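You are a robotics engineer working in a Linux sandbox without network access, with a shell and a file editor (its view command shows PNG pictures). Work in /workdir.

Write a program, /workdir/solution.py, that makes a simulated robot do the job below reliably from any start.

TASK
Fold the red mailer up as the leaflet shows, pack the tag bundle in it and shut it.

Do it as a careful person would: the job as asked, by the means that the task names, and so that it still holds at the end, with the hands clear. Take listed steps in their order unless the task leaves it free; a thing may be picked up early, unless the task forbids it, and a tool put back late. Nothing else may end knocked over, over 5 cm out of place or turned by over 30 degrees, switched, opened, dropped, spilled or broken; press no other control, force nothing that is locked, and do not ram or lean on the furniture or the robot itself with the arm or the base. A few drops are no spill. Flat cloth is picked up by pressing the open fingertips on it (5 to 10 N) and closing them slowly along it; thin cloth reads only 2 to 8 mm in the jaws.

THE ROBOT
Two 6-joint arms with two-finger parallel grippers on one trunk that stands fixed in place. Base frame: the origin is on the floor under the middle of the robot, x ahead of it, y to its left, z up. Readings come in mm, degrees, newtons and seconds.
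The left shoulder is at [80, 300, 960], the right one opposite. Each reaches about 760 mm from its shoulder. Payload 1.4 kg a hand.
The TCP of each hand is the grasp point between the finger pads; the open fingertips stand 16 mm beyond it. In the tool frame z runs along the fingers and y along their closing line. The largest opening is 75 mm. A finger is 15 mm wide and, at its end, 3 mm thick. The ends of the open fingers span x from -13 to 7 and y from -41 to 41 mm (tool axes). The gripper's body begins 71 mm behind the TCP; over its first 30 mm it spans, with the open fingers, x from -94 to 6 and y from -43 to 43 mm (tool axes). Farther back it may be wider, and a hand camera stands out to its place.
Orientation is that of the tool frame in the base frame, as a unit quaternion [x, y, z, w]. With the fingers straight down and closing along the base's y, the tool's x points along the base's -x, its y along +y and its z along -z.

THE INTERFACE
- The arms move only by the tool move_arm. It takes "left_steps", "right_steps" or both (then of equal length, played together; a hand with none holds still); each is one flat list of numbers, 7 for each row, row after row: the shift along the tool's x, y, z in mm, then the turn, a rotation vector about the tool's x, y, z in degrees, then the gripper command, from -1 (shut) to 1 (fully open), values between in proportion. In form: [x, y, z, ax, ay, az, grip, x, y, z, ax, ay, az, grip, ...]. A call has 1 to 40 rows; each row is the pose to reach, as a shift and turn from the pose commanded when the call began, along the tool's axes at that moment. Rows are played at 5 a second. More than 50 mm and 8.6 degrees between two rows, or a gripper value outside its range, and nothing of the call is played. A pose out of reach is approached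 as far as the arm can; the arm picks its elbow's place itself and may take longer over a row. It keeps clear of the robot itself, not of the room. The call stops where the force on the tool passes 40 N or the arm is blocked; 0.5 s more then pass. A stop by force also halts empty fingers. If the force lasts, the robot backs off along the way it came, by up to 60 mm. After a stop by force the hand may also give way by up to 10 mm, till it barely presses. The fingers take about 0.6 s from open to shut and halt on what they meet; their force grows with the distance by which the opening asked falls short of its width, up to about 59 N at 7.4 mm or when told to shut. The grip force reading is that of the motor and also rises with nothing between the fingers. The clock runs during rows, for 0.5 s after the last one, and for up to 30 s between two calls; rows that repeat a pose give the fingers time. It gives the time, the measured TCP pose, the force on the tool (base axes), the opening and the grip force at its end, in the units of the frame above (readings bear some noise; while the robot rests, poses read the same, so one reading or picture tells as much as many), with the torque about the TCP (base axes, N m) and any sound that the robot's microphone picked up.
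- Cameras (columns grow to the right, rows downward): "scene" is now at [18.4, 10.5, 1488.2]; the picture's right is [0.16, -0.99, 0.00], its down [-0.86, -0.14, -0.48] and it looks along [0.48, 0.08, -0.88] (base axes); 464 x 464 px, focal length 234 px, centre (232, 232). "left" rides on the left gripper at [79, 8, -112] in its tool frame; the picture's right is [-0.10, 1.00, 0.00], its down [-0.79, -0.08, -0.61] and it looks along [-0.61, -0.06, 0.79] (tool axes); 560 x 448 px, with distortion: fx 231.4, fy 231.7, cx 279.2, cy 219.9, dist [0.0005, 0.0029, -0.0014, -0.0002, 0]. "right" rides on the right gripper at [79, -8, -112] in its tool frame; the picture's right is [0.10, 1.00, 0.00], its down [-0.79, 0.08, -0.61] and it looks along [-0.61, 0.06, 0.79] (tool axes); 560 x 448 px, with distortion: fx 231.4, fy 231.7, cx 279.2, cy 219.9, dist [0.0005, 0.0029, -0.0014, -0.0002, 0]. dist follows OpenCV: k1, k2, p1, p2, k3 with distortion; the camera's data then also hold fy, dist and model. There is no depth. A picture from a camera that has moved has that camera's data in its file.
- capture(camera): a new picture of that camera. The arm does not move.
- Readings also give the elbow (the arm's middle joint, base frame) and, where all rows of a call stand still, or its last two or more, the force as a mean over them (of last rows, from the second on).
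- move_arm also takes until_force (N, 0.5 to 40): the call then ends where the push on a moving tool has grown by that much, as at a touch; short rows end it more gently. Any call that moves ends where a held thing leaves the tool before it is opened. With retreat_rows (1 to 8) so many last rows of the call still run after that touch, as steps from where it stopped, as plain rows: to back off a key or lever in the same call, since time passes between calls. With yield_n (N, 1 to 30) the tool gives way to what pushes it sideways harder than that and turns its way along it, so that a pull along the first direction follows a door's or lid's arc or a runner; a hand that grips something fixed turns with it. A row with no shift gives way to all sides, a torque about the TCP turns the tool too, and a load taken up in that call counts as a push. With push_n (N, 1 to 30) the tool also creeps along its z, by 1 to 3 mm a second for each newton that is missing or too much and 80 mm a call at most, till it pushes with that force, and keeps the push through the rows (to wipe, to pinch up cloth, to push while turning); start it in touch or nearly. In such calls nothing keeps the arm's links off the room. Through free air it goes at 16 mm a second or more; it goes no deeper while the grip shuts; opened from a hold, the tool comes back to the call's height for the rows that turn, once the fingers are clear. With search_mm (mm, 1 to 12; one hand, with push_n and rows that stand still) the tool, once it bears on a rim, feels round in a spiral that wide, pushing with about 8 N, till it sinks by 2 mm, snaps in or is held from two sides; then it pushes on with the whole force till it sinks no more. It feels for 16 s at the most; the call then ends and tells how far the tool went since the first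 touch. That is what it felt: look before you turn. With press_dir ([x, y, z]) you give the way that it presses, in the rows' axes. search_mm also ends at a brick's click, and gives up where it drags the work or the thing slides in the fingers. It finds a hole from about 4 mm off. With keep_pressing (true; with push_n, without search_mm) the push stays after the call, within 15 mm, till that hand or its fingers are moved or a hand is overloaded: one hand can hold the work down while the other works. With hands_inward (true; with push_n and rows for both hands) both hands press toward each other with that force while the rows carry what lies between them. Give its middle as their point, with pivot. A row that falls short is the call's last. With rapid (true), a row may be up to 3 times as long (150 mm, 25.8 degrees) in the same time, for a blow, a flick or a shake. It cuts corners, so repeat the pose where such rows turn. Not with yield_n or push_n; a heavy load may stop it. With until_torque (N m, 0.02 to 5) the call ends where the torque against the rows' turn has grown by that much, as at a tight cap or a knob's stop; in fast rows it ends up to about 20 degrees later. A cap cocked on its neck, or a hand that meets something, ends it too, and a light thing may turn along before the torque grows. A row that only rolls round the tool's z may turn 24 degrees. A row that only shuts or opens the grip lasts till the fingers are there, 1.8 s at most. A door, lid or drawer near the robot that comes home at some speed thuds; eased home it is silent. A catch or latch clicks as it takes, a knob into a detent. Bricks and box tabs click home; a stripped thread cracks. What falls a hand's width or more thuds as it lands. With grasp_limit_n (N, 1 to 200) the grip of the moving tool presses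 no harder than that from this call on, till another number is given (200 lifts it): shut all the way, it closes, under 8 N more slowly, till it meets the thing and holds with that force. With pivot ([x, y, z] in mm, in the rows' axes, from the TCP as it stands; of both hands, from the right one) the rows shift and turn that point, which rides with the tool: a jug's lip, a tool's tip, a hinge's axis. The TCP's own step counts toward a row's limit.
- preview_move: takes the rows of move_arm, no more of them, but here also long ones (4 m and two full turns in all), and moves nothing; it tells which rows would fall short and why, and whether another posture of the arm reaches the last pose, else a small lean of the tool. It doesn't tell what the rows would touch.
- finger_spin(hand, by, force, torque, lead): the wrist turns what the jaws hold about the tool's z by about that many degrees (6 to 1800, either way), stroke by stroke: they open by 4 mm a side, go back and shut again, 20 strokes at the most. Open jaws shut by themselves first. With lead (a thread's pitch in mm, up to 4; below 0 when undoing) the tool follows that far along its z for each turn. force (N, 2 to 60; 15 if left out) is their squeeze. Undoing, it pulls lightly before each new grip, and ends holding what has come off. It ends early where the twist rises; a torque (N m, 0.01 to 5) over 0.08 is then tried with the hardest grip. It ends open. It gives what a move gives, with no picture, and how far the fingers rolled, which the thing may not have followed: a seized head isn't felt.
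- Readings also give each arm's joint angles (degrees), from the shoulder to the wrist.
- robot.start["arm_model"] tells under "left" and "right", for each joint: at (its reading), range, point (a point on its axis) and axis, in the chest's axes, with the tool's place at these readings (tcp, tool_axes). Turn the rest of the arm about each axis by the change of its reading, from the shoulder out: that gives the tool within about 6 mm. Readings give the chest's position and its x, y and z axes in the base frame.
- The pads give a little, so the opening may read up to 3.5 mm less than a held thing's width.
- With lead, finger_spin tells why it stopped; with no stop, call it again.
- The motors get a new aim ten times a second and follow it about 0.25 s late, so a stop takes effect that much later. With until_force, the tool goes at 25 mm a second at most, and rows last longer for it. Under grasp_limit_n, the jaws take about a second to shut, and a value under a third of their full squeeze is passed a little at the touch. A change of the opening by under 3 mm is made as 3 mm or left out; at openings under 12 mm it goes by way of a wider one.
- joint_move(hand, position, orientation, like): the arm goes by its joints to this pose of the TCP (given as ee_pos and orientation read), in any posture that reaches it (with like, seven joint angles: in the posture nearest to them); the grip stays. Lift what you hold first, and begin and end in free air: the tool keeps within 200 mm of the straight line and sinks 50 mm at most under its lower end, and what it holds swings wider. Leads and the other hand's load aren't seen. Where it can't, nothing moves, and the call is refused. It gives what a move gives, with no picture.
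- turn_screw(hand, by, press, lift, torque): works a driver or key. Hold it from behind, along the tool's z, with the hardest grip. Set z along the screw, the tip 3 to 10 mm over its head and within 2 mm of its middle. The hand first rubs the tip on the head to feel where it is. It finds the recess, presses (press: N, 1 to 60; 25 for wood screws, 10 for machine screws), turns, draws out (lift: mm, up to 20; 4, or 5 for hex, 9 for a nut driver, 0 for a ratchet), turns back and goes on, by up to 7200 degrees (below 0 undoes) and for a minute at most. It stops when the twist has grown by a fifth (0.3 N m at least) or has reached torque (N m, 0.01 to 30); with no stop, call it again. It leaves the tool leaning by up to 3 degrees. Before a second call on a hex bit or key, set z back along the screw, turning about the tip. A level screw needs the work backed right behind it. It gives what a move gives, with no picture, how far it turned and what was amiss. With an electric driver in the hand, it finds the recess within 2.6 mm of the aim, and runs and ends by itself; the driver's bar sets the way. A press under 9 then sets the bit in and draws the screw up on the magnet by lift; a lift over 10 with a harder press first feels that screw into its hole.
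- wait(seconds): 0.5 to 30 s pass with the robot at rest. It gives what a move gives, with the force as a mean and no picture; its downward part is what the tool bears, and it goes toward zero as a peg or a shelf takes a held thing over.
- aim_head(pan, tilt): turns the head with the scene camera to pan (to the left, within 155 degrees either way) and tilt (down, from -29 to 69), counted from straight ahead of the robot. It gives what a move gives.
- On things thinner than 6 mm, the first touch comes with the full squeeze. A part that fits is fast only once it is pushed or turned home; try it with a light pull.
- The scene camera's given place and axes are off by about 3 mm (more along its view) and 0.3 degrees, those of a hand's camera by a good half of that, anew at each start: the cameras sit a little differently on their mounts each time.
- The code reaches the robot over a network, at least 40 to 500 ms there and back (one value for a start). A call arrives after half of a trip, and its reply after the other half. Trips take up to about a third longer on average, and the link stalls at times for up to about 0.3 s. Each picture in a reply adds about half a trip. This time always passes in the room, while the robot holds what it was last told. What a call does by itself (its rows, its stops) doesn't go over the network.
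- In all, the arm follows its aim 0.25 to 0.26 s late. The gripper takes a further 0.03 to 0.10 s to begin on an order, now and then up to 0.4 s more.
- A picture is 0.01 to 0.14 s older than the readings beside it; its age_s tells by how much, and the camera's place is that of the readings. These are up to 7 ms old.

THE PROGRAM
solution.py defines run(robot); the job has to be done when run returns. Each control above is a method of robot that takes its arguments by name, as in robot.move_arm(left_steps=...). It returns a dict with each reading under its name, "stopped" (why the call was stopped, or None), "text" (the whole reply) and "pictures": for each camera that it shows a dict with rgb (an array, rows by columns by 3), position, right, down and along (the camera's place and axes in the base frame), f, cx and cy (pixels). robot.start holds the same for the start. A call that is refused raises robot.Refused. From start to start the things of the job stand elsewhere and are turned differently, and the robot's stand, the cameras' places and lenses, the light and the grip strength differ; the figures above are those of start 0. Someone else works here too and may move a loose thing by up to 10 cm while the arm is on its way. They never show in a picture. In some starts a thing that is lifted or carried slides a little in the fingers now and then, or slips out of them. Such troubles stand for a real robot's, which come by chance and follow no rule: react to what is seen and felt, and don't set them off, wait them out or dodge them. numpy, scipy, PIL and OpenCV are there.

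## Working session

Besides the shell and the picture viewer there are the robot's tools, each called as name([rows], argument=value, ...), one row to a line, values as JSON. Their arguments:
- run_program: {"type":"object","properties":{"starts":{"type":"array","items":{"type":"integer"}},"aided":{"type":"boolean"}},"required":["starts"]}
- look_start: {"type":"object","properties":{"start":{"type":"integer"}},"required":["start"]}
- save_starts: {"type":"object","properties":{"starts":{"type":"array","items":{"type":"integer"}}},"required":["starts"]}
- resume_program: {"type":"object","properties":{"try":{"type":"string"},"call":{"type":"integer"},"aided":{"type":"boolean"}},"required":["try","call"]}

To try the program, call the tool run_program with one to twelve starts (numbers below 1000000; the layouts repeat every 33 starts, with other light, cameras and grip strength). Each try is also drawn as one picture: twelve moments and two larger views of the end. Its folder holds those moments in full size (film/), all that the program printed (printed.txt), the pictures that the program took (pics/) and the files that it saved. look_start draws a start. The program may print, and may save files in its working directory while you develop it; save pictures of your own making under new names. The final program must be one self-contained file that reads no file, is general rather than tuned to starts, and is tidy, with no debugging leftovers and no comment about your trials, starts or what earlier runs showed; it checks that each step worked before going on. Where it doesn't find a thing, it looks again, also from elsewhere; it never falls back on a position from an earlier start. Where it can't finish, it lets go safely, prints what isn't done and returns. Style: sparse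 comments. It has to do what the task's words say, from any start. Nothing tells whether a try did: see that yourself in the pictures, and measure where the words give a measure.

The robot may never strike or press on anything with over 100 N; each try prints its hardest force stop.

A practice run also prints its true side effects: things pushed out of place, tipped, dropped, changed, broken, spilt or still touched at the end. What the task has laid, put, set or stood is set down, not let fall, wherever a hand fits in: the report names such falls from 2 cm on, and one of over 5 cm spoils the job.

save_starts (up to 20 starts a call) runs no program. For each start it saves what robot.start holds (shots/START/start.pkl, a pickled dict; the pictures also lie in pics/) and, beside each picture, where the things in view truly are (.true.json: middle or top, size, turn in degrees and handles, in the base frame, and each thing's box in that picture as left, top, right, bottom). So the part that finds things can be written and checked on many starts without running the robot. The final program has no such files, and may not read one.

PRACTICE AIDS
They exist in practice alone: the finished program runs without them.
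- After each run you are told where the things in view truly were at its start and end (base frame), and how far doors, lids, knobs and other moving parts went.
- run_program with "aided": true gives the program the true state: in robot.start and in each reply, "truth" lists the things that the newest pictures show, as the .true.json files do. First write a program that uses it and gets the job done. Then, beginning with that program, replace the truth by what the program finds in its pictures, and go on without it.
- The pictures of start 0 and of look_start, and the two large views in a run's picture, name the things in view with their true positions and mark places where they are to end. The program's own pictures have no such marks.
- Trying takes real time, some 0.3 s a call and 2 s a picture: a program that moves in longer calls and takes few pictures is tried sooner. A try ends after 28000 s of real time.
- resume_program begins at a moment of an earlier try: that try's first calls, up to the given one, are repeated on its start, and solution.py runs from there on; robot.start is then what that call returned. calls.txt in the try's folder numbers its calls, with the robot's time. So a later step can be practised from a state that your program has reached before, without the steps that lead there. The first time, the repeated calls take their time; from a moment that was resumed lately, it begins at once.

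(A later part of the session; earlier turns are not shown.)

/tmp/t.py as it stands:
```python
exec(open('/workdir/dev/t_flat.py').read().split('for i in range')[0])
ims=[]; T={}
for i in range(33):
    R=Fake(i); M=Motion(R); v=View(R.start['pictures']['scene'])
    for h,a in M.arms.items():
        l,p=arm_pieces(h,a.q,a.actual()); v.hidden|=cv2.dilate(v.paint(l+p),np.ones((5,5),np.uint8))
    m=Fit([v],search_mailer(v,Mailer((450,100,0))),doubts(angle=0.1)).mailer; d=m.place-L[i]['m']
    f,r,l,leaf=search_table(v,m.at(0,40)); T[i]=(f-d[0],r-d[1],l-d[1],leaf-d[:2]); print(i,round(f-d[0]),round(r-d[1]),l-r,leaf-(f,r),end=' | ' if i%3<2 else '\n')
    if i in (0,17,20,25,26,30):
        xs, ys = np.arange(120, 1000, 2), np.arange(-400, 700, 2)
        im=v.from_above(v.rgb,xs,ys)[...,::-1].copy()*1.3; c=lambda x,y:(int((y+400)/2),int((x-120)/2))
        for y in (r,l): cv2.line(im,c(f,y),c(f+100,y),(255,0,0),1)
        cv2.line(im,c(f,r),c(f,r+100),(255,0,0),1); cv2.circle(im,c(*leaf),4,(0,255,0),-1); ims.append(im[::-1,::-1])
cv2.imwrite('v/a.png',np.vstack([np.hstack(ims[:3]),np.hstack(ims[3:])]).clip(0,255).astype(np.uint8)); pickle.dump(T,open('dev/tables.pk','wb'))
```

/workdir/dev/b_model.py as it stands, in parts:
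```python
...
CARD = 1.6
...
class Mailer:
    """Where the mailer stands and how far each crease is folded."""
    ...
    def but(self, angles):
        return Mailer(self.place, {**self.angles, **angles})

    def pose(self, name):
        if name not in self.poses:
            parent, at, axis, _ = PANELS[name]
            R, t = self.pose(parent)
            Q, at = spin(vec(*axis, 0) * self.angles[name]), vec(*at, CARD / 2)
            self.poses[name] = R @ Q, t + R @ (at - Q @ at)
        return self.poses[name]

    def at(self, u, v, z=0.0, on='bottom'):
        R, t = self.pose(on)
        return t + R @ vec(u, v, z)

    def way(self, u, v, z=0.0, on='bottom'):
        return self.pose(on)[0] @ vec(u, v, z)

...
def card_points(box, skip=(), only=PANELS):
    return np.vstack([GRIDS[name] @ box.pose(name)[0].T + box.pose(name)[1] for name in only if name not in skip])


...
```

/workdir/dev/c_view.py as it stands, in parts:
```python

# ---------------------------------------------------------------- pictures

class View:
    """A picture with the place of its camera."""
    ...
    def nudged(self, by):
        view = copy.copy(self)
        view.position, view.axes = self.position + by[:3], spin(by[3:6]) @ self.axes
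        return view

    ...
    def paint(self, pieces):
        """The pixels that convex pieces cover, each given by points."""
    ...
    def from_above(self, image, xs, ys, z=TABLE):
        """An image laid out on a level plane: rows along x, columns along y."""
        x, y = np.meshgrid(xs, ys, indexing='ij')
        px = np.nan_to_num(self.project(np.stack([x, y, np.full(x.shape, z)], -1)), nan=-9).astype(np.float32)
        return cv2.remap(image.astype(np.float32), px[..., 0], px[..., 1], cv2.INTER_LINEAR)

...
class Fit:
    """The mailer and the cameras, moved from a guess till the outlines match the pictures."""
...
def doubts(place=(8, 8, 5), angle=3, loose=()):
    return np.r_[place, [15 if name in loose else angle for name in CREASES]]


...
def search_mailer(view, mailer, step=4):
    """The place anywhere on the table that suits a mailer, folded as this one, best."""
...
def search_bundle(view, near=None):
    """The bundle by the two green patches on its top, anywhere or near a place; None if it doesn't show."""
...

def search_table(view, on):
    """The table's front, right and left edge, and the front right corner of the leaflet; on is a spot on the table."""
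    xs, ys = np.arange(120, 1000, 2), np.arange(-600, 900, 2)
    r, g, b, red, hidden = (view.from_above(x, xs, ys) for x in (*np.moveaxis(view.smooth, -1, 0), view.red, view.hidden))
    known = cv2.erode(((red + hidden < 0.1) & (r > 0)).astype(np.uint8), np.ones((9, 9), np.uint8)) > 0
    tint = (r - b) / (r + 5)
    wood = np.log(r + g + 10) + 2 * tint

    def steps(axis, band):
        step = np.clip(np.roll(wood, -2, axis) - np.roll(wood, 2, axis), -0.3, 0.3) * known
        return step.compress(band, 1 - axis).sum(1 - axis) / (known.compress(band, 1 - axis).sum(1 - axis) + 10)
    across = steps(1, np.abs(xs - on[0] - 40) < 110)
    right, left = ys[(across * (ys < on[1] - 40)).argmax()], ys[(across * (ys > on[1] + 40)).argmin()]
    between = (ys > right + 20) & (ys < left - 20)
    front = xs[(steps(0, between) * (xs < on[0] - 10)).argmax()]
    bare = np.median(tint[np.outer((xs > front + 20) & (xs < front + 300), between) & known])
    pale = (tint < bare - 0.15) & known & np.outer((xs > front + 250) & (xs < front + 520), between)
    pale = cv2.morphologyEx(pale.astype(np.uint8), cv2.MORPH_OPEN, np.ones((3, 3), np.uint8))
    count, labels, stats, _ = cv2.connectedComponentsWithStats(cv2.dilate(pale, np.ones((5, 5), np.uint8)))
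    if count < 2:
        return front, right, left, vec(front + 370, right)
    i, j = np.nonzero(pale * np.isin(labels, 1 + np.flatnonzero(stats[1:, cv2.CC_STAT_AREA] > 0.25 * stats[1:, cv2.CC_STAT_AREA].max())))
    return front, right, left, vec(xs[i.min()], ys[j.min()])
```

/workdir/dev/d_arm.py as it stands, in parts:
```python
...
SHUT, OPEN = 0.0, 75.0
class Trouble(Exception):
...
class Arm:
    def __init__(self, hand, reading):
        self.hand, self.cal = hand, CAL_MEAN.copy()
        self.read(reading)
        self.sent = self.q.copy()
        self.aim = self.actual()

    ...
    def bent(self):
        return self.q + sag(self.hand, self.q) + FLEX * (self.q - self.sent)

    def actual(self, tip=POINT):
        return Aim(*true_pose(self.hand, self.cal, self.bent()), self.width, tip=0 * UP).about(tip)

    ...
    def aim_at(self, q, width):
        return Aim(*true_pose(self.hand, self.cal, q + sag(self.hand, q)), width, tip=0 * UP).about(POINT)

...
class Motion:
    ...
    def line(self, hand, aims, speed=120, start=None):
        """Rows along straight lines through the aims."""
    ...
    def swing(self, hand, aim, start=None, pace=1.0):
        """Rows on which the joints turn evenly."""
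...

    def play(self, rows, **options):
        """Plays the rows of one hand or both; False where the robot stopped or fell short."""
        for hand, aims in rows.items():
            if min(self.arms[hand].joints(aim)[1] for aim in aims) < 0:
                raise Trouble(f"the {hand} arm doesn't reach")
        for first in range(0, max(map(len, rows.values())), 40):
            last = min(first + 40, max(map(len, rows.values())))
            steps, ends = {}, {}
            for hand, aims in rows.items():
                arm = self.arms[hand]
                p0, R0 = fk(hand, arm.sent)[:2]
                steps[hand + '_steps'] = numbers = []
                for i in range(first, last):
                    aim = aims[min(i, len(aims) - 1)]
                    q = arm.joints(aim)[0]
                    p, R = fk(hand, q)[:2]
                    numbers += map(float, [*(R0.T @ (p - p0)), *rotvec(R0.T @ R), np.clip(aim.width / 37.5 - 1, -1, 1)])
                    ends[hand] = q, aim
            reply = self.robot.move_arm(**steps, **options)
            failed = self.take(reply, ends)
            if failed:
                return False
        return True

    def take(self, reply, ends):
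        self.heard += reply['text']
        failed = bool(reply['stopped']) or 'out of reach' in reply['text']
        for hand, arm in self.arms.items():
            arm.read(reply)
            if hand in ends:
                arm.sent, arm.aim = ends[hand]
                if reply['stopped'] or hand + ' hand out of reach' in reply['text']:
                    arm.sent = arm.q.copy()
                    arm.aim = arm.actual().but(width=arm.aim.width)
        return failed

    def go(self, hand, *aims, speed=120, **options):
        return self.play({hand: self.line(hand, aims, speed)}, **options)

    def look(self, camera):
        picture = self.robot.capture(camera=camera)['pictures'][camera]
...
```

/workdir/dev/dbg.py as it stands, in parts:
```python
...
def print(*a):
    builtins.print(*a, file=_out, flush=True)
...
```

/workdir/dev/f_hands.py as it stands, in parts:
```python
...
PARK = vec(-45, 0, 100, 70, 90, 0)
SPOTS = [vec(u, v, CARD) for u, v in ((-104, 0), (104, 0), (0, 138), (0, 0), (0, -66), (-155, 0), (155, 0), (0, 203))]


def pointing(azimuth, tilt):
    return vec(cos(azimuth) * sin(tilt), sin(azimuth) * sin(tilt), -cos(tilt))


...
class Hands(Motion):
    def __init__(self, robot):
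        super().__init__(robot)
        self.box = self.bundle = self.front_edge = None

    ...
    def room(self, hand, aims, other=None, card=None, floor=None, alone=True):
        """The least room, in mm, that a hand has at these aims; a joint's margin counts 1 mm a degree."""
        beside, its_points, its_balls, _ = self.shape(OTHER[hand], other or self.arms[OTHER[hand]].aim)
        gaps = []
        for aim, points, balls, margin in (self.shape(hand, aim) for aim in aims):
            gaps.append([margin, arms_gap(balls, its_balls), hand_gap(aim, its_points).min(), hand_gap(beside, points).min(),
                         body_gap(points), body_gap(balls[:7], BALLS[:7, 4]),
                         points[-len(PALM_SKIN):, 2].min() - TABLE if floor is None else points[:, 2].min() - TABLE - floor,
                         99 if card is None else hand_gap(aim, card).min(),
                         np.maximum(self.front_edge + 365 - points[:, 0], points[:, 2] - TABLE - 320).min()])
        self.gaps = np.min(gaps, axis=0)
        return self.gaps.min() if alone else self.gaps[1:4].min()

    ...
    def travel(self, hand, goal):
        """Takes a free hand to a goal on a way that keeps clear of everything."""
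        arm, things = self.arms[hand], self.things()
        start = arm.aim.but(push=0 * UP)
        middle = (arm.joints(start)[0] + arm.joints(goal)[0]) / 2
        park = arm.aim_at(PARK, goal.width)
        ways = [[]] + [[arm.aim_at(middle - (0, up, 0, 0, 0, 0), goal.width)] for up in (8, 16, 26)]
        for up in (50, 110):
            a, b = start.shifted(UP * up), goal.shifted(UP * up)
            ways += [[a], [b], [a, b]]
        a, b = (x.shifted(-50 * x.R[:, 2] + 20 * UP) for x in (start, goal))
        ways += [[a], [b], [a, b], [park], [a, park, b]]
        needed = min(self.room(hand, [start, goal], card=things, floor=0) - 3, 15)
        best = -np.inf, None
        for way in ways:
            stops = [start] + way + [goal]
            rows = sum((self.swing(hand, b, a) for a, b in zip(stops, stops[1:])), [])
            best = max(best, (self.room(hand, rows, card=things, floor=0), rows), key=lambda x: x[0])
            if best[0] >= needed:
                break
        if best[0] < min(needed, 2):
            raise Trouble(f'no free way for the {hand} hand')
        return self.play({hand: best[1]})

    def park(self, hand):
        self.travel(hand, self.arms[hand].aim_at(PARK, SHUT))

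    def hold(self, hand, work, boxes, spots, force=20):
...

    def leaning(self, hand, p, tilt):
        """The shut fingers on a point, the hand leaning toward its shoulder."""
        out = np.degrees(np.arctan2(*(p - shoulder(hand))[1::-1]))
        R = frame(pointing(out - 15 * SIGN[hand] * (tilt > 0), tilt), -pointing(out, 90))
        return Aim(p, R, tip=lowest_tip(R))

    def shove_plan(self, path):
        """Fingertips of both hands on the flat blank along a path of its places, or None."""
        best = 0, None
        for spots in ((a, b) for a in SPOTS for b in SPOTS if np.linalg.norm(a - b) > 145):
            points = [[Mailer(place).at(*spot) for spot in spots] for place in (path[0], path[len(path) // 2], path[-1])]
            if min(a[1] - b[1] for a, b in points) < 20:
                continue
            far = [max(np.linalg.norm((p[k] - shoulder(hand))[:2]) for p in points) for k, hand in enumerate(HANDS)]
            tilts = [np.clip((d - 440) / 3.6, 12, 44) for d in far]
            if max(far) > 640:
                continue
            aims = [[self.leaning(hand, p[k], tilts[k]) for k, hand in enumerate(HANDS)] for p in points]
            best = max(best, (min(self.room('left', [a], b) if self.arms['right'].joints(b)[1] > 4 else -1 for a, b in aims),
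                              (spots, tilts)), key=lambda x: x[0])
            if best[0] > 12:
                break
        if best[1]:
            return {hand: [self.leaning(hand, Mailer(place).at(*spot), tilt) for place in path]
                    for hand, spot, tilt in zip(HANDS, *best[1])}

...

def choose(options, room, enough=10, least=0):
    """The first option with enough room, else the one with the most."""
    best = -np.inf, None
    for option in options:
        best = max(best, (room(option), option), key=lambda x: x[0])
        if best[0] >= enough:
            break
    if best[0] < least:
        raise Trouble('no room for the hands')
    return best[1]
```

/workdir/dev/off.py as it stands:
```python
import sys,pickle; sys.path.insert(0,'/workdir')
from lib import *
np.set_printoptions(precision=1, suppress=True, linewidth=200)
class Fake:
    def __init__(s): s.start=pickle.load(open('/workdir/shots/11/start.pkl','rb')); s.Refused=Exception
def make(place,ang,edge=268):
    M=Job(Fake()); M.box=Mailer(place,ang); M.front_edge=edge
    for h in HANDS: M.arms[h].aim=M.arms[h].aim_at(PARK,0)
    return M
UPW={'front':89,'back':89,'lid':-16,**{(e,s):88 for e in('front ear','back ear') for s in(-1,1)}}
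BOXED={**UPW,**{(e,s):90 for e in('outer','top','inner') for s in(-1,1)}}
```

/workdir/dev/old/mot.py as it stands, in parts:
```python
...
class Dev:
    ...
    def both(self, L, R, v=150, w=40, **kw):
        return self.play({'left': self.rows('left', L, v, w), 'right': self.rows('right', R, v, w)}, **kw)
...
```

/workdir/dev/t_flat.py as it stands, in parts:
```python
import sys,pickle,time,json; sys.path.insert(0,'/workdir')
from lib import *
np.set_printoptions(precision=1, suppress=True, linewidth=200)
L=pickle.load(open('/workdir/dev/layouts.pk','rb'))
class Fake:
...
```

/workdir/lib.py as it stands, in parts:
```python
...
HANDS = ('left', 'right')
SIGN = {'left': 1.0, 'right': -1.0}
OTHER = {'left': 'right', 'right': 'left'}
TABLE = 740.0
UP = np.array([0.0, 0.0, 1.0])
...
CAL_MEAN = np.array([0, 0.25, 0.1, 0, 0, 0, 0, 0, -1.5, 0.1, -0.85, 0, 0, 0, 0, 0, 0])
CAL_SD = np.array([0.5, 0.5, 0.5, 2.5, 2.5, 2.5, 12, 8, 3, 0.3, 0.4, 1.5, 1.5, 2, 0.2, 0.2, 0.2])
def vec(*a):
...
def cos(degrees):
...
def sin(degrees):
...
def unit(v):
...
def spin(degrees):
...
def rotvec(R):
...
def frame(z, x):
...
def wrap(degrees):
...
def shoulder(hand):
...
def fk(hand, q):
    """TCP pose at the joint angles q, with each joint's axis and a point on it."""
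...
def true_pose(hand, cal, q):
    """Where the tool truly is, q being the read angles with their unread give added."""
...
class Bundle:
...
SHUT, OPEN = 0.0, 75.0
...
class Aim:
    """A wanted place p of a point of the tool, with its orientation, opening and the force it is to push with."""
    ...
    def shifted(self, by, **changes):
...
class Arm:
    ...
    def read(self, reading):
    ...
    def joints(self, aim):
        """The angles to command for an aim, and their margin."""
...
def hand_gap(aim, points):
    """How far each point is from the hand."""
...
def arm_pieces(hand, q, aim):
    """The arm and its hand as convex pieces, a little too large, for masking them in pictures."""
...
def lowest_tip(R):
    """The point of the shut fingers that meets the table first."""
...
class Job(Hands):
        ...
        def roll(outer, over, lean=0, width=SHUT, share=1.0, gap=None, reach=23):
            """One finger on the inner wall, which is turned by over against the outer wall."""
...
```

View /workdir/v/a.png

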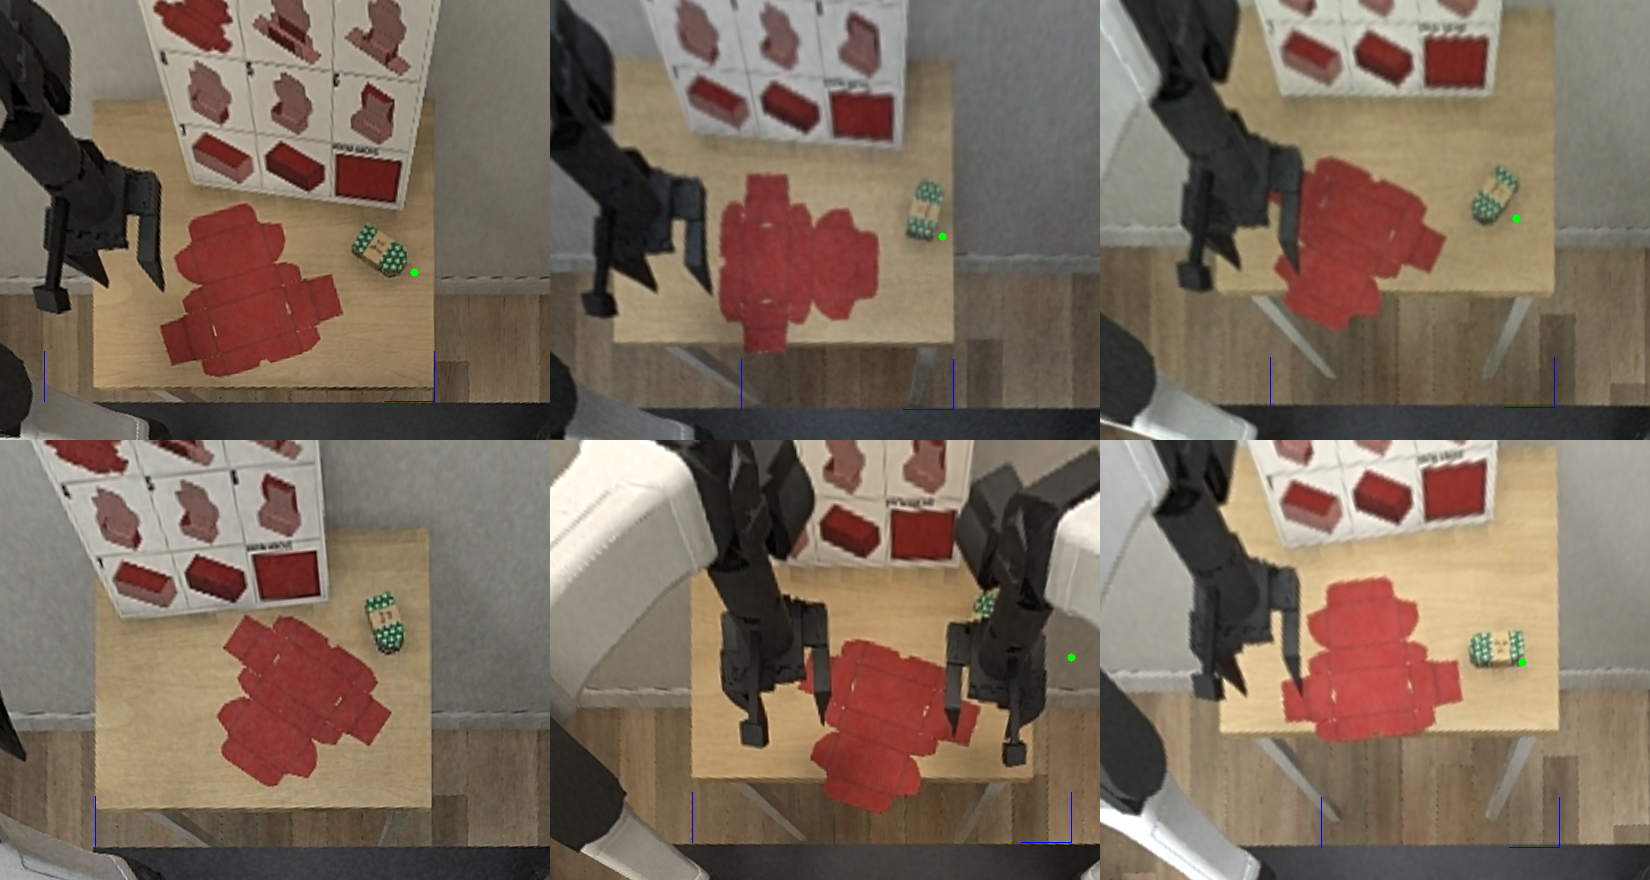

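```bash
cd /workdir && python3 - <<'E'
s=open('dev/c_view.py').read()
s=s[:s.index('def search_table')]+'''def search_table(view, on):
    """The table's front, right and left edge, and the front right corner of the leaflet; on is a spot on the table."""
    xs, ys = np.arange(120, 1000, 2), np.arange(-600, 900, 2)
    r, g, b, red, hidden = (view.from_above(x, xs, ys) for x in (*np.moveaxis(view.smooth, -1, 0), view.red, view.hidden))
    known = cv2.erode(((red + hidden < 0.1) & (r > 0)).astype(np.uint8), np.ones((5, 5), np.uint8)) > 0
    light, tint = np.log(r + g + 10), (r - b) / (r + 5)
    near = np.outer(np.abs(xs - on[0] - 50) < 110, np.abs(ys - on[1]) < 220) & known
    light, tint = light - np.median(light[near]), tint - np.median(tint[near])
    wood = np.clip(1.5 - np.abs(light) / 0.16 - np.abs(tint) / 0.08, -1, 1) * known

    def ends(votes, middle):
        total = np.cumsum(votes)
        return total[:middle].argmin(), middle + total[middle:].argmax()
    right, left = ends(wood[np.abs(xs - on[0] - 40) < 80].sum(0), np.searchsorted(ys, on[1]))
    front = ends(wood[:, right:left].sum(1), np.searchsorted(xs, on[0]))[0]
    steps = (np.clip(np.roll(light, -2, 0) - np.roll(light, 2, 0), -0.3, 0.3) * known)[:, right:left].sum(1)
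    front += steps[max(front - 6, 0):front + 7].argmax() - min(front, 6)
    pale = ((tint < -0.15) & (light > -0.45) & known).astype(np.uint8)
    pale[:front + 125] = pale[front + 265:] = pale[:, :right + 8] = pale[:, left - 8:] = 0
    count, labels, stats, _ = cv2.connectedComponentsWithStats(cv2.dilate(pale, np.ones((5, 5), np.uint8)))
    i, j = np.nonzero(pale * np.isin(labels, 1 + np.flatnonzero(stats[1:, cv2.CC_STAT_AREA] > 1200)))
    leaflet = vec(xs[i.min()], ys[j.min()]) if len(i) else vec(xs[front] + 360, ys[right])
    return xs[front], ys[right], ys[left], leaflet
'''
open('dev/c_view.py','w').write(s)
E
cat dev/[a-m]_*.py > lib.py; python3 /tmp/t.py
```

```text
0 222 -171 652 [356.  32.] | 1 371 -167 518 [410. 122.] | 2 318 -119 562 [394. 150.]
3 269 -219 678 [408. 144.] | 4 220 -270 676 [376. 178.] | 5 370 -119 548 [420. 126.]
6 270 -168 464 [394.  78.] | 7 317 -318 554 [390. 180.] | 8 319 -269 584 [402.  46.]
9 268 -270 566 [414.  70.] | 10 318 -328 688 [398. 194.] | 11 271 -270 650 [378. 190.]
12 270 -220 680 [414. 194.] | 13 320 -221 654 [390. 228.] | 14 319 -221 662 [388.  60.]
15 319 -220 682 [420. 140.] | 16 269 -85 482 [414.  16.] | 17 319 -114 564 [388.  92.]
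18 369 -218 676 [408.  66.] | 19 320 -119 528 [384. 204.] | 20 417 -218 594 [390. 110.]
21 319 -217 676 [366. 200.] | 22 372 -119 326 [366. 140.] | 23 370 -168 464 [378. 164.]
24 221 -272 688 [398. 118.] | 25 267 -167 668 [382. 206.] | 26 322 -296 706 [422. 168.]
27 219 -220 676 [384. 334.] | 28 320 -334 626 [374. 280.] | 29 272 -170 638 [360.  30.]
30 419 -217 596 [370. 124.] | 31 269 -170 624 [406. 166.] | 32 269 -218 678 [418. 120.]
```

```bash
cd /workdir && cat > /tmp/t.py <<'E'
exec(open('/workdir/dev/off.py').read())
L=pickle.load(open('/workdir/dev/layouts.pk','rb'))
M=make((410,70,-90),BOXED,500)
for i in range(33):
    b=Bundle(L[i]['b']); out=[]
    for side in (0,15):
      best=None
      for tilt in (0,10,20,30,40,50):
        for turn in (0,180):
          for flip in (1,-1):
           for sd in {side,-side}:
            R=b.R@spin([0,0,turn])@spin([sd,0,0])@frame(vec(-sin(tilt),0,-cos(tilt)),vec(flip,0,0))
            a=Aim(b.origin+UP*9,R,OPEN,tip=lowest_tip(R)*(1,0,1))
            m=min(M.arms['right'].joints(a.shifted(UP*u))[1] for u in (0,50))
            if m>6 and best is None: best=(tilt,flip,int(m))
      out.append(best)
    d=b.origin-shoulder('right')
    print(i,int(np.hypot(*d[:2])),int(abs(wrap(2*(b.place[2]-np.degrees(np.arctan2(d[1],d[0]))))/2)),out,end=' | ' if i%2==0 else '\n')
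E
python3 /tmp/t.py
```

```text
0 482 27 [(10, 1, 19), (0, 1, 14)] | 1 602 42 [(40, 1, 9), (30, 1, 16)]
2 702 33 [None, None] | 3 499 44 [(10, 1, 11), (0, 1, 18)]
4 414 0 [(0, 1, 29), (0, 1, 27)] | 5 587 80 [None, (0, -1, 6)]
6 543 66 [(10, -1, 6), (0, 1, 7)] | 7 556 0 [(30, 1, 27), (30, 1, 27)]
8 541 27 [(20, 1, 9), (20, 1, 24)] | 9 477 53 [(0, 1, 10), (0, 1, 35)]
10 512 44 [(20, 1, 20), (0, 1, 11)] | 11 486 76 [(0, 1, 19), (0, 1, 19)]
12 486 19 [(10, 1, 16), (0, -1, 7)] | 13 472 83 [(0, 1, 26), (0, 1, 26)]
14 506 46 [(10, 1, 8), (0, 1, 16)] | 15 464 12 [(0, 1, 8), (0, 1, 14)]
16 479 40 [(0, 1, 6), (0, 1, 25)] | 17 568 38 [(30, 1, 12), (20, 1, 15)]
18 620 70 [None, None] | 19 718 48 [None, None]
20 575 55 [(40, 1, 10), (20, 1, 15)] | 21 577 75 [None, (0, 1, 12)]
22 674 79 [None, None] | 23 654 66 [None, None]
24 460 8 [(0, 1, 10), (0, 1, 13)] | 25 613 3 [(40, 1, 21), (40, 1, 23)]
26 569 30 [(30, 1, 15), (20, 1, 12)] | 27 414 5 [(0, -1, 29), (0, -1, 25)]
28 596 47 [(40, 1, 7), (30, 1, 18)] | 29 497 49 [(10, 1, 12), (0, 1, 22)]
30 552 70 [(30, -1, 6), (0, 1, 12)] | 31 538 64 [(10, -1, 9), (0, -1, 12)]
32 385 47 [(0, 1, 36), (0, 1, 18)] | 
```

```bash
cd /workdir
python3 - <<'E'
s=open('dev/d_arm.py').read()
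i=s.index('    def play(self'); 
s=s[:i]+'''    def play(self, rows, **options):
        """Plays the rows of one hand or both."""
        for hand, aims in rows.items():
            if min(self.arms[hand].joints(aim)[1] for aim in aims) < 0:
                raise Trouble(f"the {hand} arm doesn't reach")
        count = max(map(len, rows.values()))
        for first in range(0, count, 40):
            steps, ends = {}, {}
            for hand, aims in rows.items():
                arm = self.arms[hand]
                p0, R0 = fk(hand, arm.sent)[:2]
                steps[hand + '_steps'] = numbers = []
                for i in range(first, min(first + 40, count)):
                    aim = aims[min(i, len(aims) - 1)]
                    q = arm.joints(aim)[0]
                    p, R = fk(hand, q)[:2]
                    numbers += map(float, [*(R0.T @ (p - p0)), *rotvec(R0.T @ R), np.clip(aim.width / 37.5 - 1, -1, 1)])
                    ends[hand] = q, aim
            try:
                self.take(self.robot.move_arm(**steps, **options), ends)
            except self.robot.Refused as refusal:
                raise Trouble(str(refusal))

    def take(self, reply, ends):
        self.heard += reply['text']
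        short = reply['stopped'] or ('out of reach' in reply['text'] and 'out of reach')
        for hand, arm in self.arms.items():
            arm.read(reply)
            if hand in ends:
                arm.sent, arm.aim = ends[hand]
                if short:
                    arm.sent, arm.astray = arm.q.copy(), True
                    arm.aim = arm.actual()
        if short:
            raise Trouble(f'the arm stopped: {short}')

    def go(self, hand, *aims, speed=120, **options):
        self.play({hand: self.line(hand, aims, speed)}, **options)

    def together(self, aims, speed):
        self.play({hand: self.line(hand, way, speed) for hand, way in aims.items()})

    def pause(self, seconds):
        self.take(self.robot.wait(seconds=seconds), {})
'''
s=s.replace("self.hand, self.cal = hand, CAL_MEAN.copy()","self.hand, self.cal, self.astray = hand, CAL_MEAN.copy(), False")
open('dev/d_arm.py','w').write(s)

f=open('dev/f_hands.py').read()
f=f.replace("self.box = self.bundle = self.front_edge = None","self.box = self.bundle = self.table = None")
f=f.replace("np.maximum(self.front_edge + 365 - points[:, 0], points[:, 2] - TABLE - 320).min()])","self.table.leaflet_gap(points)])")
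f=f.replace("        return self.play({hand: best[1]})","        self.play({hand: best[1]})")
f=f.replace('''    def park(self, hand):
        self.travel(hand, self.arms[hand].aim_at(PARK, SHUT))
''','''    def parked(self, hand):
        return np.abs(self.arms[hand].sent - PARK).max() < 10

    def park(self, *hands):
        for hand in hands or HANDS:
            if not self.parked(hand):
                self.travel(hand, self.arms[hand].aim_at(PARK, SHUT))
''')
i=f.index('    def leaning(self'); j=f.index('def choose(')
f=f[:i].rstrip()+'\n\n\n'+f[j:]
f=f.replace('SPOTS = [vec(u, v, CARD) for u, v in ((-104, 0), (104, 0), (0, 138), (0, 0), (0, -66), (-155, 0), (155, 0), (0, 203))]\n','')
open('dev/f_hands.py','w').write(f)

b=open('dev/b_model.py').read()
b+='''
    def gap(self, points):
        """How far the nearest of some points is from it, seen from above."""
        beyond = np.abs((points - self.origin) @ self.R)[:, :2] - self.SIZE[:2] / 2
        return (np.linalg.norm(np.maximum(beyond, 0), axis=1) + np.minimum(beyond.max(1), 0)).min()


class Table:
    def __init__(self, front, right, left, leaflet):
        self.front, self.right, self.left, self.leaflet = front, right, left, leaflet

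    def margin(self, p):
        return min(p[0] - self.front, p[1] - self.right, self.left - p[1])

    def leaflet_gap(self, points):
        height = points[:, 2] - TABLE
        return np.max([self.leaflet[0] + 0.35 * height - points[:, 0], self.leaflet[1] - points[:, 1], height - 320], axis=0).min()
'''
open('dev/b_model.py','w').write(b)
c=open('dev/c_view.py').read()
c=c.replace("    return xs[front], ys[right], ys[left], leaflet","    return Table(xs[front], ys[right], ys[left], leaflet)")
c=c.replace('''def search_table(view, on):
    """The table's front, right and left edge, and the front right corner of the leaflet; on is a spot on the table."""''','''def search_table(view, on):
    """The table's edges and the front right corner of the leaflet; on is a spot on the table."""''')
open('dev/c_view.py','w').write(c)
E
cat > dev/g_eyes.py <<'E'


# ---------------------------------------------------------------- looking

HEAD_AIMS = (10, 60), (-15, 55), (30, 50)
FLAT = doubts(angle=0.1)


def camera_pose(hand, cal, mount):
    q, offset, axes = mount
    p, R = true_pose(hand, cal, q)
    return p + R @ (offset + cal[11:14]), R @ spin(cal[14:17]) @ axes


def apart(a, b):
    """How far a thing has moved between two places, its turn counted too."""
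    return np.linalg.norm(a.place[:2] - b.place[:2]) + 1.5 * abs(wrap(a.place[2] - b.place[2]))


class Eyes(Hands):
    def __init__(self, robot):
        super().__init__(robot)
        self.scene_error = np.zeros(6)
        self.sights = []  # for each place of the flat blank: that place and the cameras' poses as it showed them

    def look(self, camera):
        view = View(self.robot.capture(camera=camera)['pictures'][camera])
        view.camera = camera
        if camera in HANDS:
            arm = self.arms[camera]
            p, R = fk(camera, arm.q)[:2]
            view.mount = arm.bent(), R.T @ (view.position - p), R.T @ view.axes
            view.position, view.axes = camera_pose(camera, arm.cal, view.mount)
        else:
            view.mount = view.position, view.axes
            view = view.nudged(self.scene_error)
        for hand, arm in self.arms.items():
            links, own = arm_pieces(hand, arm.q, arm.actual())
            view.hidden |= cv2.dilate(view.paint(own if hand == camera else links + own), np.ones((5, 5), np.uint8))
        return view

    def see(self, *guesses, loose=(), place=(8, 8, 5), angle=3):
        """Looks where the mailer stands and how it is folded, starting from each guess at its creases."""
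        views = [self.look(camera) for camera in ('scene', *HANDS) if camera == 'scene' or not self.parked(camera)]
        doubt = doubts(place, angle, loose)
        fit = max((Fit(views, self.box.but(guess), doubt) for guess in guesses or [{}]), key=Fit.cover)
        if fit.share < 0.55:
            found = search_mailer(views[0], fit.mailer)
            fit = max([fit] + [Fit(views, self.box.but(guess).at_place(found.place), doubt) for guess in guesses or [{}]], key=Fit.cover)
        self.saw(views, guesses, doubt, fit)  #D
        if fit.share < 0.3 or fit.matched < 25:
            raise Trouble("the mailer doesn't show as expected")
        self.box = fit.mailer
        return self.box

    def find_bundle(self):
        """Finds the bundle from the head, turning it and clearing the view where need be."""
        for attempt in range(3):
            bundle = search_bundle(self.look('scene'))
            if bundle is None and attempt:
                bundle = self.scan_for_bundle()
            if bundle is not None:
                self.bundle = bundle
                return bundle
            self.park('right', *['left'] * attempt)
        raise Trouble("the tag bundle doesn't show")

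    def scan_for_bundle(self):
        for y in (-150, -50, -250):
            try:
                self.travel('right', Aim((380, y, TABLE + 200), frame(pointing(10, 25), (1, 0, 0)) @ spin([0, 0, 180]), OPEN))
            except Trouble:
                continue
            bundle = search_bundle(self.look('right'))
            if bundle is not None:
                return bundle

    def survey(self):
        """Finds the flat blank, the table and the bundle."""
        self.play({hand: self.swing(hand, arm.aim_at(PARK, SHUT)) for hand, arm in self.arms.items()})
        for pan, tilt in HEAD_AIMS:
            self.take(self.robot.aim_head(pan=pan, tilt=tilt), {})
            view = self.look('scene')
            fit = Fit([view], search_mailer(view, Mailer((450, 100, 0))), FLAT)
            if fit.share > 0.6 and fit.matched > 100:
                return self.take_stock(view, fit.mailer)
        raise Trouble("the mailer doesn't show")

    def take_stock(self, view, blank):
        self.box, self.bundle = Mailer(blank.place), search_bundle(view)
        if self.bundle is not None:
            view.hidden |= cv2.dilate(view.paint([self.bundle.points()]), np.ones((5, 5), np.uint8))
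        self.table = search_table(view, blank.at(0, 45))
        self.stocked(view)  #D

    def viewpoints(self, hand, count, seen):
        """Poses, as unlike each other as can be, from which a hand's camera has the blank in view."""
        arm, things, options = self.arms[hand], self.things(), []
        toward = unit((shoulder(hand) - self.box.origin) * (1, 1, 0))
        out = np.degrees(np.arctan2(-toward[1], -toward[0]))
        far = np.linalg.norm((shoulder(hand) - self.box.origin)[:2])
        target = self.box.at(0, 30) + toward * np.clip(far - 520, 0, 160)
        for tilt, azimuth in [(5, 0)] + [(tilt, azimuth) for tilt in (25, 45) for azimuth in (0, -45, 45, -90, 90)]:
            for roll in range(-100, 101, 25):
                R = frame(pointing(out + azimuth, tilt), -pointing(out, 90)) @ spin([0, 0, roll])
                gaze = R @ unit((-0.4, 0, 0.9))
                aim = Aim(target + gaze * min(190 / gaze[2], -190) - R @ vec(79, 0, -128), R)
                aim = aim.shifted(UP * max(TABLE + 65 - aim.p[2], 0))
                q, margin = arm.joints(aim)
                if margin > 10 and gaze[2] < -0.6 and self.room(hand, [aim], card=things, floor=20) > 10 and self.gaps[4:].min() > 25:
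                    options.append((q, aim))
        picked = []
        while len(picked) < min(count, len(options)):
            known = seen + [q for q, _ in picked] or [vec(0, 45, 100, 30, 90, 100)]
            picked.append(max(options, key=lambda o: min(np.linalg.norm((o[0] - q) * (2, 1, 1, 1, 1, 0.6)) for q in known)))
        return [aim for _, aim in sorted(picked, key=lambda o: o[0][5])]

    def sight(self, view):
        """The camera's pose as the flat blank shows it, with the weight of that, or None."""
        view.doubt = 25, 5
        fit = Fit([view], self.box, FLAT / 1000, (40, 40, 30, 24, 16, 16, 10, 6, 4, 3, 2))
        self.sighted(view, fit)  #D
        if fit.share > 0.7 and fit.matched > 60:
            spread = fit.spread[-7:-1, -7:-1] + np.diag(np.repeat((0.4, 0.08), 3) ** 2)
            return view.camera, view.mount, fit.views[0].position, fit.views[0].axes, np.linalg.inv(np.linalg.cholesky(spread))

    def calibrate(self, count):
        """Learns the errors of both arms and all cameras from views of the flat blank."""
        for _ in range(3):
            self.park()
            blank = self.box = Mailer(self.see(angle=0.1).place)
            earlier, sights = copy.copy(self.sights), []
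            self.sights.append((blank, sights))
            for hand in HANDS:
                seen = [s[1][0] for _, group in earlier for s in group if s[0] == hand]
                for aim in self.viewpoints(hand, count, seen):
                    self.travel(hand, aim)
                    sights += filter(None, [self.sight(self.look(hand))])
                self.park(hand)
            view = self.look('scene')
            sight = self.sight(view)
            if sight and np.linalg.norm(sight[2] - view.position) < 25 and apart(Fit([self.look('scene')], blank, FLAT).mailer, blank) < 2.5:
                sights.append(sight)
                return self.adjust()
            self.sights = earlier
        raise Trouble("the mailer doesn't lie still")

    def adjust(self):
        size = len(CAL_MEAN)

        def parts(x):
            return dict(zip(HANDS, (x[:size], x[size:2 * size]))), x[2 * size:2 * size + 6], x[2 * size + 6:].reshape(-1, 3)

        def misfit(x):
            cal, scene, shifts = parts(x)
            rows = [(cal[hand] - CAL_MEAN) / CAL_SD for hand in HANDS] + [scene / np.repeat((3, 0.35), 3)]
            for (blank, sights), shift in zip(self.sights, shifts):
                turn = spin([0, 0, shift[2]])
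                for camera, mount, position, axes, weight in sights:
                    p, R = camera_pose(camera, cal[camera], mount) if camera in HANDS else (mount[0] + scene[:3], spin(scene[3:]) @ mount[1])
                    p, R = blank.origin + turn.T @ (p - blank.origin - vec(*shift[:2], 0)), turn.T @ R
                    rows.append(weight @ np.r_[p - position, rotvec(R @ axes.T)])
            return np.concatenate(rows)
        first = np.r_[self.arms['left'].cal, self.arms['right'].cal, self.scene_error, np.zeros(3 * len(self.sights))]
        solved = least_squares(misfit, first, loss='soft_l1', f_scale=3, max_nfev=30)
        self.adjusted(solved)  #D
        cal, self.scene_error, shifts = parts(solved.x)
        for hand, arm in self.arms.items():
            arm.cal = cal[hand]
            arm.aim = arm.aim_at(arm.sent, arm.aim.width)
        self.take_stock(self.look('scene'), Mailer(self.box.place + shifts[-1]))
E
python3 - <<'E'
b=open('/workdir/dev/b_model.py').read()
b=b.replace('''    def pose(self, name):''','''    def at_place(self, place):
        return Mailer(place, self.angles)

    def pose(self, name):''')
open('/workdir/dev/b_model.py','w').write(b)
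E
cat > dev/h_move.py <<'E'


# ---------------------------------------------------------------- moving the blank and the bundle about

SPOTS = [vec(u, v, CARD) for u, v in ((-104, 0), (104, 0), (0, 138), (0, 0), (0, -66), (-155, 0), (155, 0), (0, 203))]
BLANK = card_points(Mailer((0, 0, 0)))[::2] - TABLE * UP
GRIP_STYLES = [(tilt, turn, flip) for tilt in (0, 10, 20, 30, 40) for turn in (0, 180) for flip in (1, -1)]


def blank_points(place):
    return BLANK @ spin([0, 0, place[2]]).T + vec(*place[:2], TABLE)


def places_between(*stops, step=12):
    path = [stops[0]]
    for a, b in zip(stops, stops[1:]):
        count = int((np.linalg.norm((b - a)[:2]) + 2.4 * abs(b[2] - a[2])) / step) + 1
        path += [a + (b - a) * (i + 1) / count for i in range(count)]
    return path


def outward(hand, p):
    """The bearing and distance of a point from a shoulder."""
    x, y = (p - shoulder(hand))[:2]
    return np.degrees(np.arctan2(y, x)), np.hypot(x, y)


def leaning(hand, p, tilt):
    """The shut fingers on a point, the hand leaning toward its shoulder."""
    out = outward(hand, p)[0]
    R = frame(pointing(out - 15 * SIGN[hand], tilt), -pointing(out, 90))
    return Aim(p, R, tip=lowest_tip(R))


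def bundle_grip(bundle, style, lift=0.0):
    tilt, turn, flip = style
    R = bundle.R @ spin([0, 0, turn]) @ frame(vec(-sin(tilt), 0, -cos(tilt)), vec(flip, 0, 0))
    return Aim(bundle.origin + UP * (7 + lift) + R[:, 2] * (8, 8, 0), R, OPEN, tip=lowest_tip(R) * (1, 0, 1))


class Mover(Eyes):
    @property
    def first_place(self):
        """Where the left hand reaches the tip of the flat lid."""
        return vec(max(380, self.table.front + 52), 110, 0)

    @property
    def edge_place(self):
        return vec(self.table.front + 70, 100, -90)

    @property
    def bench_place(self):
        return vec(max(410, self.table.front + 54), 75, -90)

    def blank_room(self, place, bundle):
        points = blank_points(place)
        return min(self.table.leaflet_gap(points), points[:, 0].min() - 130, self.table.margin(Mailer(place).at(0, 45)) - 25,
                   99 if bundle is None else bundle.gap(points))

    def route(self, bundle):
        """Places along which the flat blank gets to the first place, and whether they have room enough."""
        start, goal = self.box.place, self.first_place
        turn = -wrap(start[2])
        goals = [vec(*goal[:2], start[2] + t) for t in (turn, turn - 360 * np.sign(turn))[:1 + (abs(turn) > 120)]]
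        needed = min(self.blank_room(start, bundle) - 3, self.blank_room(goal, bundle) - 3, 18)

        def options():
            yield from ((start, end) for end in goals)
            for dx, dy in ((0, 0), (0, 40), (-30, 40), (0, 80), (30, 40), (-30, 90), (30, 90), (0, 130), (-40, 140), (-30, 0), (0, -40)):
                for end in goals:
                    x, y = goal[:2] + (dx, dy)
                    yield from ((start, vec(x, y, start[2]), end), (start, vec(x, y, end[2]), end),
                                (start, vec(x, y, start[2]), vec(x, y, end[2]), end))

        def room(stops):
            return min(self.blank_room(place, bundle) for place in places_between(*stops, step=25))
        stops = choose(options(), room, needed, -np.inf)
        return stops, room(stops) >= needed

    def shove_plan(self, path):
        """Fingertips of both hands on the flat blank along a path of its places, or None."""
        checked = [Mailer(path[i]) for i in np.linspace(0, len(path) - 1, 5).astype(int)]
        things = None if self.bundle is None else self.bundle.points()
        best = 2, None
        for spots in ((a, b) for a in SPOTS for b in SPOTS if np.linalg.norm(a - b) > 145):
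            points = [[blank.at(*spot) for spot in spots] for blank in checked]
            far = [max(outward(hand, p[k])[1] for p in points) for k, hand in enumerate(HANDS)]
            if max(far) > 640 or min(min(a[1] - b[1] - 10, *map(self.table.margin, (a, b))) for a, b in points) < 12:
                continue
            tilts = [np.clip((d - 440) / 3.6, 12, 44) for d in far]
            aims = [[leaning(hand, p[k], tilts[k]) for k, hand in enumerate(HANDS)] for p in points]
            best = max(best, (min(min(self.room('left', [a], b, things), self.room('right', [b], a, things)) for a, b in aims),
                              (spots, tilts)), key=lambda x: x[0])
            if best[0] > 12:
                break
        if best[1]:
            return {hand: [leaning(hand, Mailer(place).at(*spot), tilt) for place in path]
                    for hand, spot, tilt in zip(HANDS, *best[1])}

    def drag(self, rows, force):
        """Presses fingertips down, takes along what lies under them, and lifts them."""
        self.together({h: [r[0].shifted(UP * 3), r[0].but(push=-UP * 4), r[0].but(push=-UP * force)] for h, r in rows.items()}, 50)
        ends, drags = {}, {}
        for hand, aims in rows.items():
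            ways = np.gradient([a.p for a in aims], axis=0)
            ways /= np.linalg.norm(ways, axis=1, keepdims=True) + 0.5
            pulls = [a.but(push=force * (0.55 * way - UP)) for a, way in zip(aims, ways)]
            drags[hand] = self.line(hand, pulls[:1], 70), pulls, self.line(hand, [pulls[-1], aims[-1].but(push=-force * UP)], 70, pulls[-1])
            ends[hand] = [aims[-1], aims[-1].shifted(UP * 30)]
        lead = max(len(first) for first, _, _ in drags.values())
        self.play({hand: first + first[-1:] * (lead - len(first)) + pulls + last for hand, (first, pulls, last) in drags.items()})
        self.together(ends, 60)

    def bring_blank(self):
        """Shoves and turns the flat blank to the first place."""
        for _ in range(12):
            blank = self.box
            miss = self.first_place - blank.place
            if np.abs(miss[:2]).max() < 15 and abs(wrap(miss[2])) < 7:
                return self.park()
            *stops, end = self.route(self.bundle)[0]
            past = end - stops[-1]
            path = places_between(*stops, end + np.clip(past / 2, (-4, -4, -8), (4, 4, 8)))
            plans = (self.shove_plan(path[:count]) for count in dict.fromkeys(max(int(len(path) * t), 3) for t in (1, 0.75, 0.55, 0.4, 0.25, 0.12)))
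            rows = next(filter(None, plans), None) or self.pull_plan()
            for hand in HANDS:
                if hand not in rows or self.room(OTHER[hand], [rows.get(OTHER[hand], rows[hand])[0]], alone=False) < 10:
                    self.park(hand)
            for hand, aims in rows.items():
                self.travel(hand, aims[0].shifted(UP * 30))
            if apart(self.see(angle=0.1), blank) < 8:
                self.drag(rows, 16)
                self.box = blank.at_place(path[len(next(iter(rows.values()))) - 1] if len(rows) == 2 else (*self.first_place[:2], blank.place[2]))
                self.see(place=(15, 15, 12), angle=0.1)
        raise Trouble("the flat mailer doesn't go to its place")

    def pull_plan(self):
        """One fingertip draws the blank to where both hands reach it."""
        start, end = self.box.at(0, 25, CARD), self.box.at_place((*self.first_place[:2], self.box.place[2])).at(0, 25, CARD)
        hand = min(HANDS, key=lambda h: outward(h, start)[1])
        tilt = np.clip((outward(hand, start)[1] - 440) / 3.6, 12, 44)
        return {hand: [leaning(hand, start + (end - start) * t, tilt) for t in np.linspace(0, 1, int(np.linalg.norm(end - start) / 12) + 2)]}

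    def bundle_room(self, bundle):
        """How far a bundle stays from where the mailer is going to be worked on."""
        blanks = [blank_points(place) for place in places_between(self.first_place, self.edge_place, step=50)]
        side = np.mgrid[-75:76:15, -245:1:15, 0:1].reshape(3, -1).T + vec(*self.bench_place[:2], TABLE)
        return bundle.gap(np.vstack(blanks + [side, blank_points(self.bench_place)]))

    def clear_bundle(self):
        """Puts the bundle aside if it lies in the way of the folding."""
        for _ in range(3):
            bundle = self.bundle or self.find_bundle()
            if bundle.gap(card_points(self.box)) > 3 and self.bundle_room(bundle) > 8 and self.route(bundle)[1]:
                return self.park()
            table, card = self.table, card_points(self.box)

            def merit(place):
                gaps = (self.bundle_room(place), place.gap(card), table.leaflet_gap(place.points()) - 15, table.margin(place.origin) - 15,
                        place.origin[1] - table.right - 30 * abs(sin(place.place[2])))
                return min(*gaps, 30) + min(gaps) / 10 - max(outward('right', place.origin)[1] - 520, 0) / 6 - apart(place, bundle) / 100
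            places = [Bundle((x, y, turn)) for x in np.arange(table.front + 60, table.front + 400, 25)
                      for y in table.right + vec(42, 65, 90) for turn in (0, 25, 55, 90)]
            places = sorted(places, key=merit, reverse=True)[:14]
            places = [place for place in places[:8] if self.route(place)[1]] + places
            if not any(self.carry_bundle(place) for place in places):
                self.drag_bundle(places[0].origin)
            self.park()
            self.see(angle=0.1)
            self.find_bundle()

    def grip_style(self, goal, lift, card):
        def room(style):
            aims = [bundle_grip(self.bundle, style, up) for up in (0, 60)]
            aims += [bundle_grip(goal, style, lift + up).but(width=58) for up in (0, 55)]
            own = self.room('right', aims)
            return own if own < 5 or card is None else min(own, hand_gap(aims[2], card).min() + 9)
        style = choose(GRIP_STYLES, room, 8, -np.inf)
        return style if room(style) > 4 else None

    def carry_bundle(self, goal, box=None):
        """Takes the bundle to a place, low over the table or into the box; False if the arm can't."""
        hand, lift = 'right', 0 if box is None else CARD
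        card = None if box is None else card_points(box, ['bottom'])
        for _ in range(4):
            styles = [(self.grip_style(place, lift, card), place) for place in (goal, Bundle(goal.place + (0, 0, 180)))]
            style, goal = min(styles, key=lambda x: 99 if x[0] is None else x[0][0])
            if style is None:
                return False
            self.travel(hand, bundle_grip(self.bundle, style, 60))
            expected, self.bundle = self.bundle, search_bundle(self.look(hand), self.bundle.origin) or self.find_bundle()
            self.bundled()  #D
            self.bundle = min((Bundle(self.bundle.place + (0, 0, turn)) for turn in (0, 180)), key=lambda b: apart(b, expected))
            if apart(self.bundle, expected) < 20 and not self.parked(hand):
                break
        else:
            raise Trouble("the tag bundle doesn't lie still")
        grasp = bundle_grip(self.bundle, style)
        self.go(hand, grasp.shifted(UP * 35), grasp, speed=80)
        grasp = grasp.but(width=SHUT)
        self.go(hand, *[grasp] * 6, grasp_limit_n=20)
        self.bundle = None
        self.check_hold()
        put = bundle_grip(goal, style, lift).but(width=SHUT)
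        if box is None:
            self.play({hand: self.line(hand, [grasp.shifted(UP * 10)], 60) + self.line(hand, [put.shifted(UP * 10)], 130, grasp.shifted(UP * 10))})
        else:
            side = unit((grasp.p - put.p) * (1, 1, 0))
            beside = put.p + side * min(np.linalg.norm((grasp.p - put.p)[:2]), 175)
            beside = grasp.toward(put, 1 if np.linalg.norm(grasp.p - put.p) > 170 else 0).but(p=beside)
            self.go(hand, grasp.shifted(UP * 12), beside.shifted(UP * 12), beside.shifted(UP * 56), put.shifted(box.way(25, -3, 56)),
                    put.shifted(box.way(0, -2, 52)), speed=130)
        self.check_hold()
        self.go(hand, put.shifted(UP * 6), put.but(push=-UP * 3), speed=50)
        self.go(hand, *[put.but(width=61)] * 3, put.shifted(UP * 20, width=61), put.shifted(UP * 65, width=61), speed=80)
        self.bundle = goal
        return True

    def check_hold(self):
        if not 48 < self.arms['right'].width < 60:
            raise Trouble("the tag bundle isn't in the fingers")

    def drag_bundle(self, goal):
        """Draws the bundle over the table with a fingertip on its top."""
        hand = 'right'
        for _ in range(4):
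            bundle = self.bundle
            along = np.clip((shoulder(hand) - bundle.origin) @ bundle.R[:, 0] / 10, -25, 25) * bundle.R[:, 0]
            start, end = (p + along + UP * Bundle.SIZE[2] for p in (bundle.origin, goal))

            def fingertip(p, roll):
                out, far = outward(hand, p)
                R = frame(pointing(out, np.clip((max(far, outward(hand, start)[1] - 60) - 430) / 4, 20, 64)), -pointing(out, 90)) @ spin([0, 0, roll])
                return Aim(p, R, tip=lowest_tip(R))
            ways = ([fingertip(start + (end - start) * t, roll) for t in np.linspace(0, 1, int(np.linalg.norm(end - start) / 12) + 2)] for roll in (90, -90))
            rows = choose(ways, lambda aims: self.room(hand, aims[::3], card=card_points(self.box)))
            self.travel(hand, rows[0].shifted(UP * 35))
            self.bundle = search_bundle(self.look(hand), bundle.origin) or search_bundle(self.look('scene')) or bundle
            self.bundled()  #D
            if np.linalg.norm(self.bundle.origin - bundle.origin) < 10:
                self.drag({hand: rows}, 7)
                self.bundle = Bundle((*goal[:2], bundle.place[2]))
                return
        raise Trouble("the tag bundle doesn't lie still")
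E
```

```text
(no output)
```

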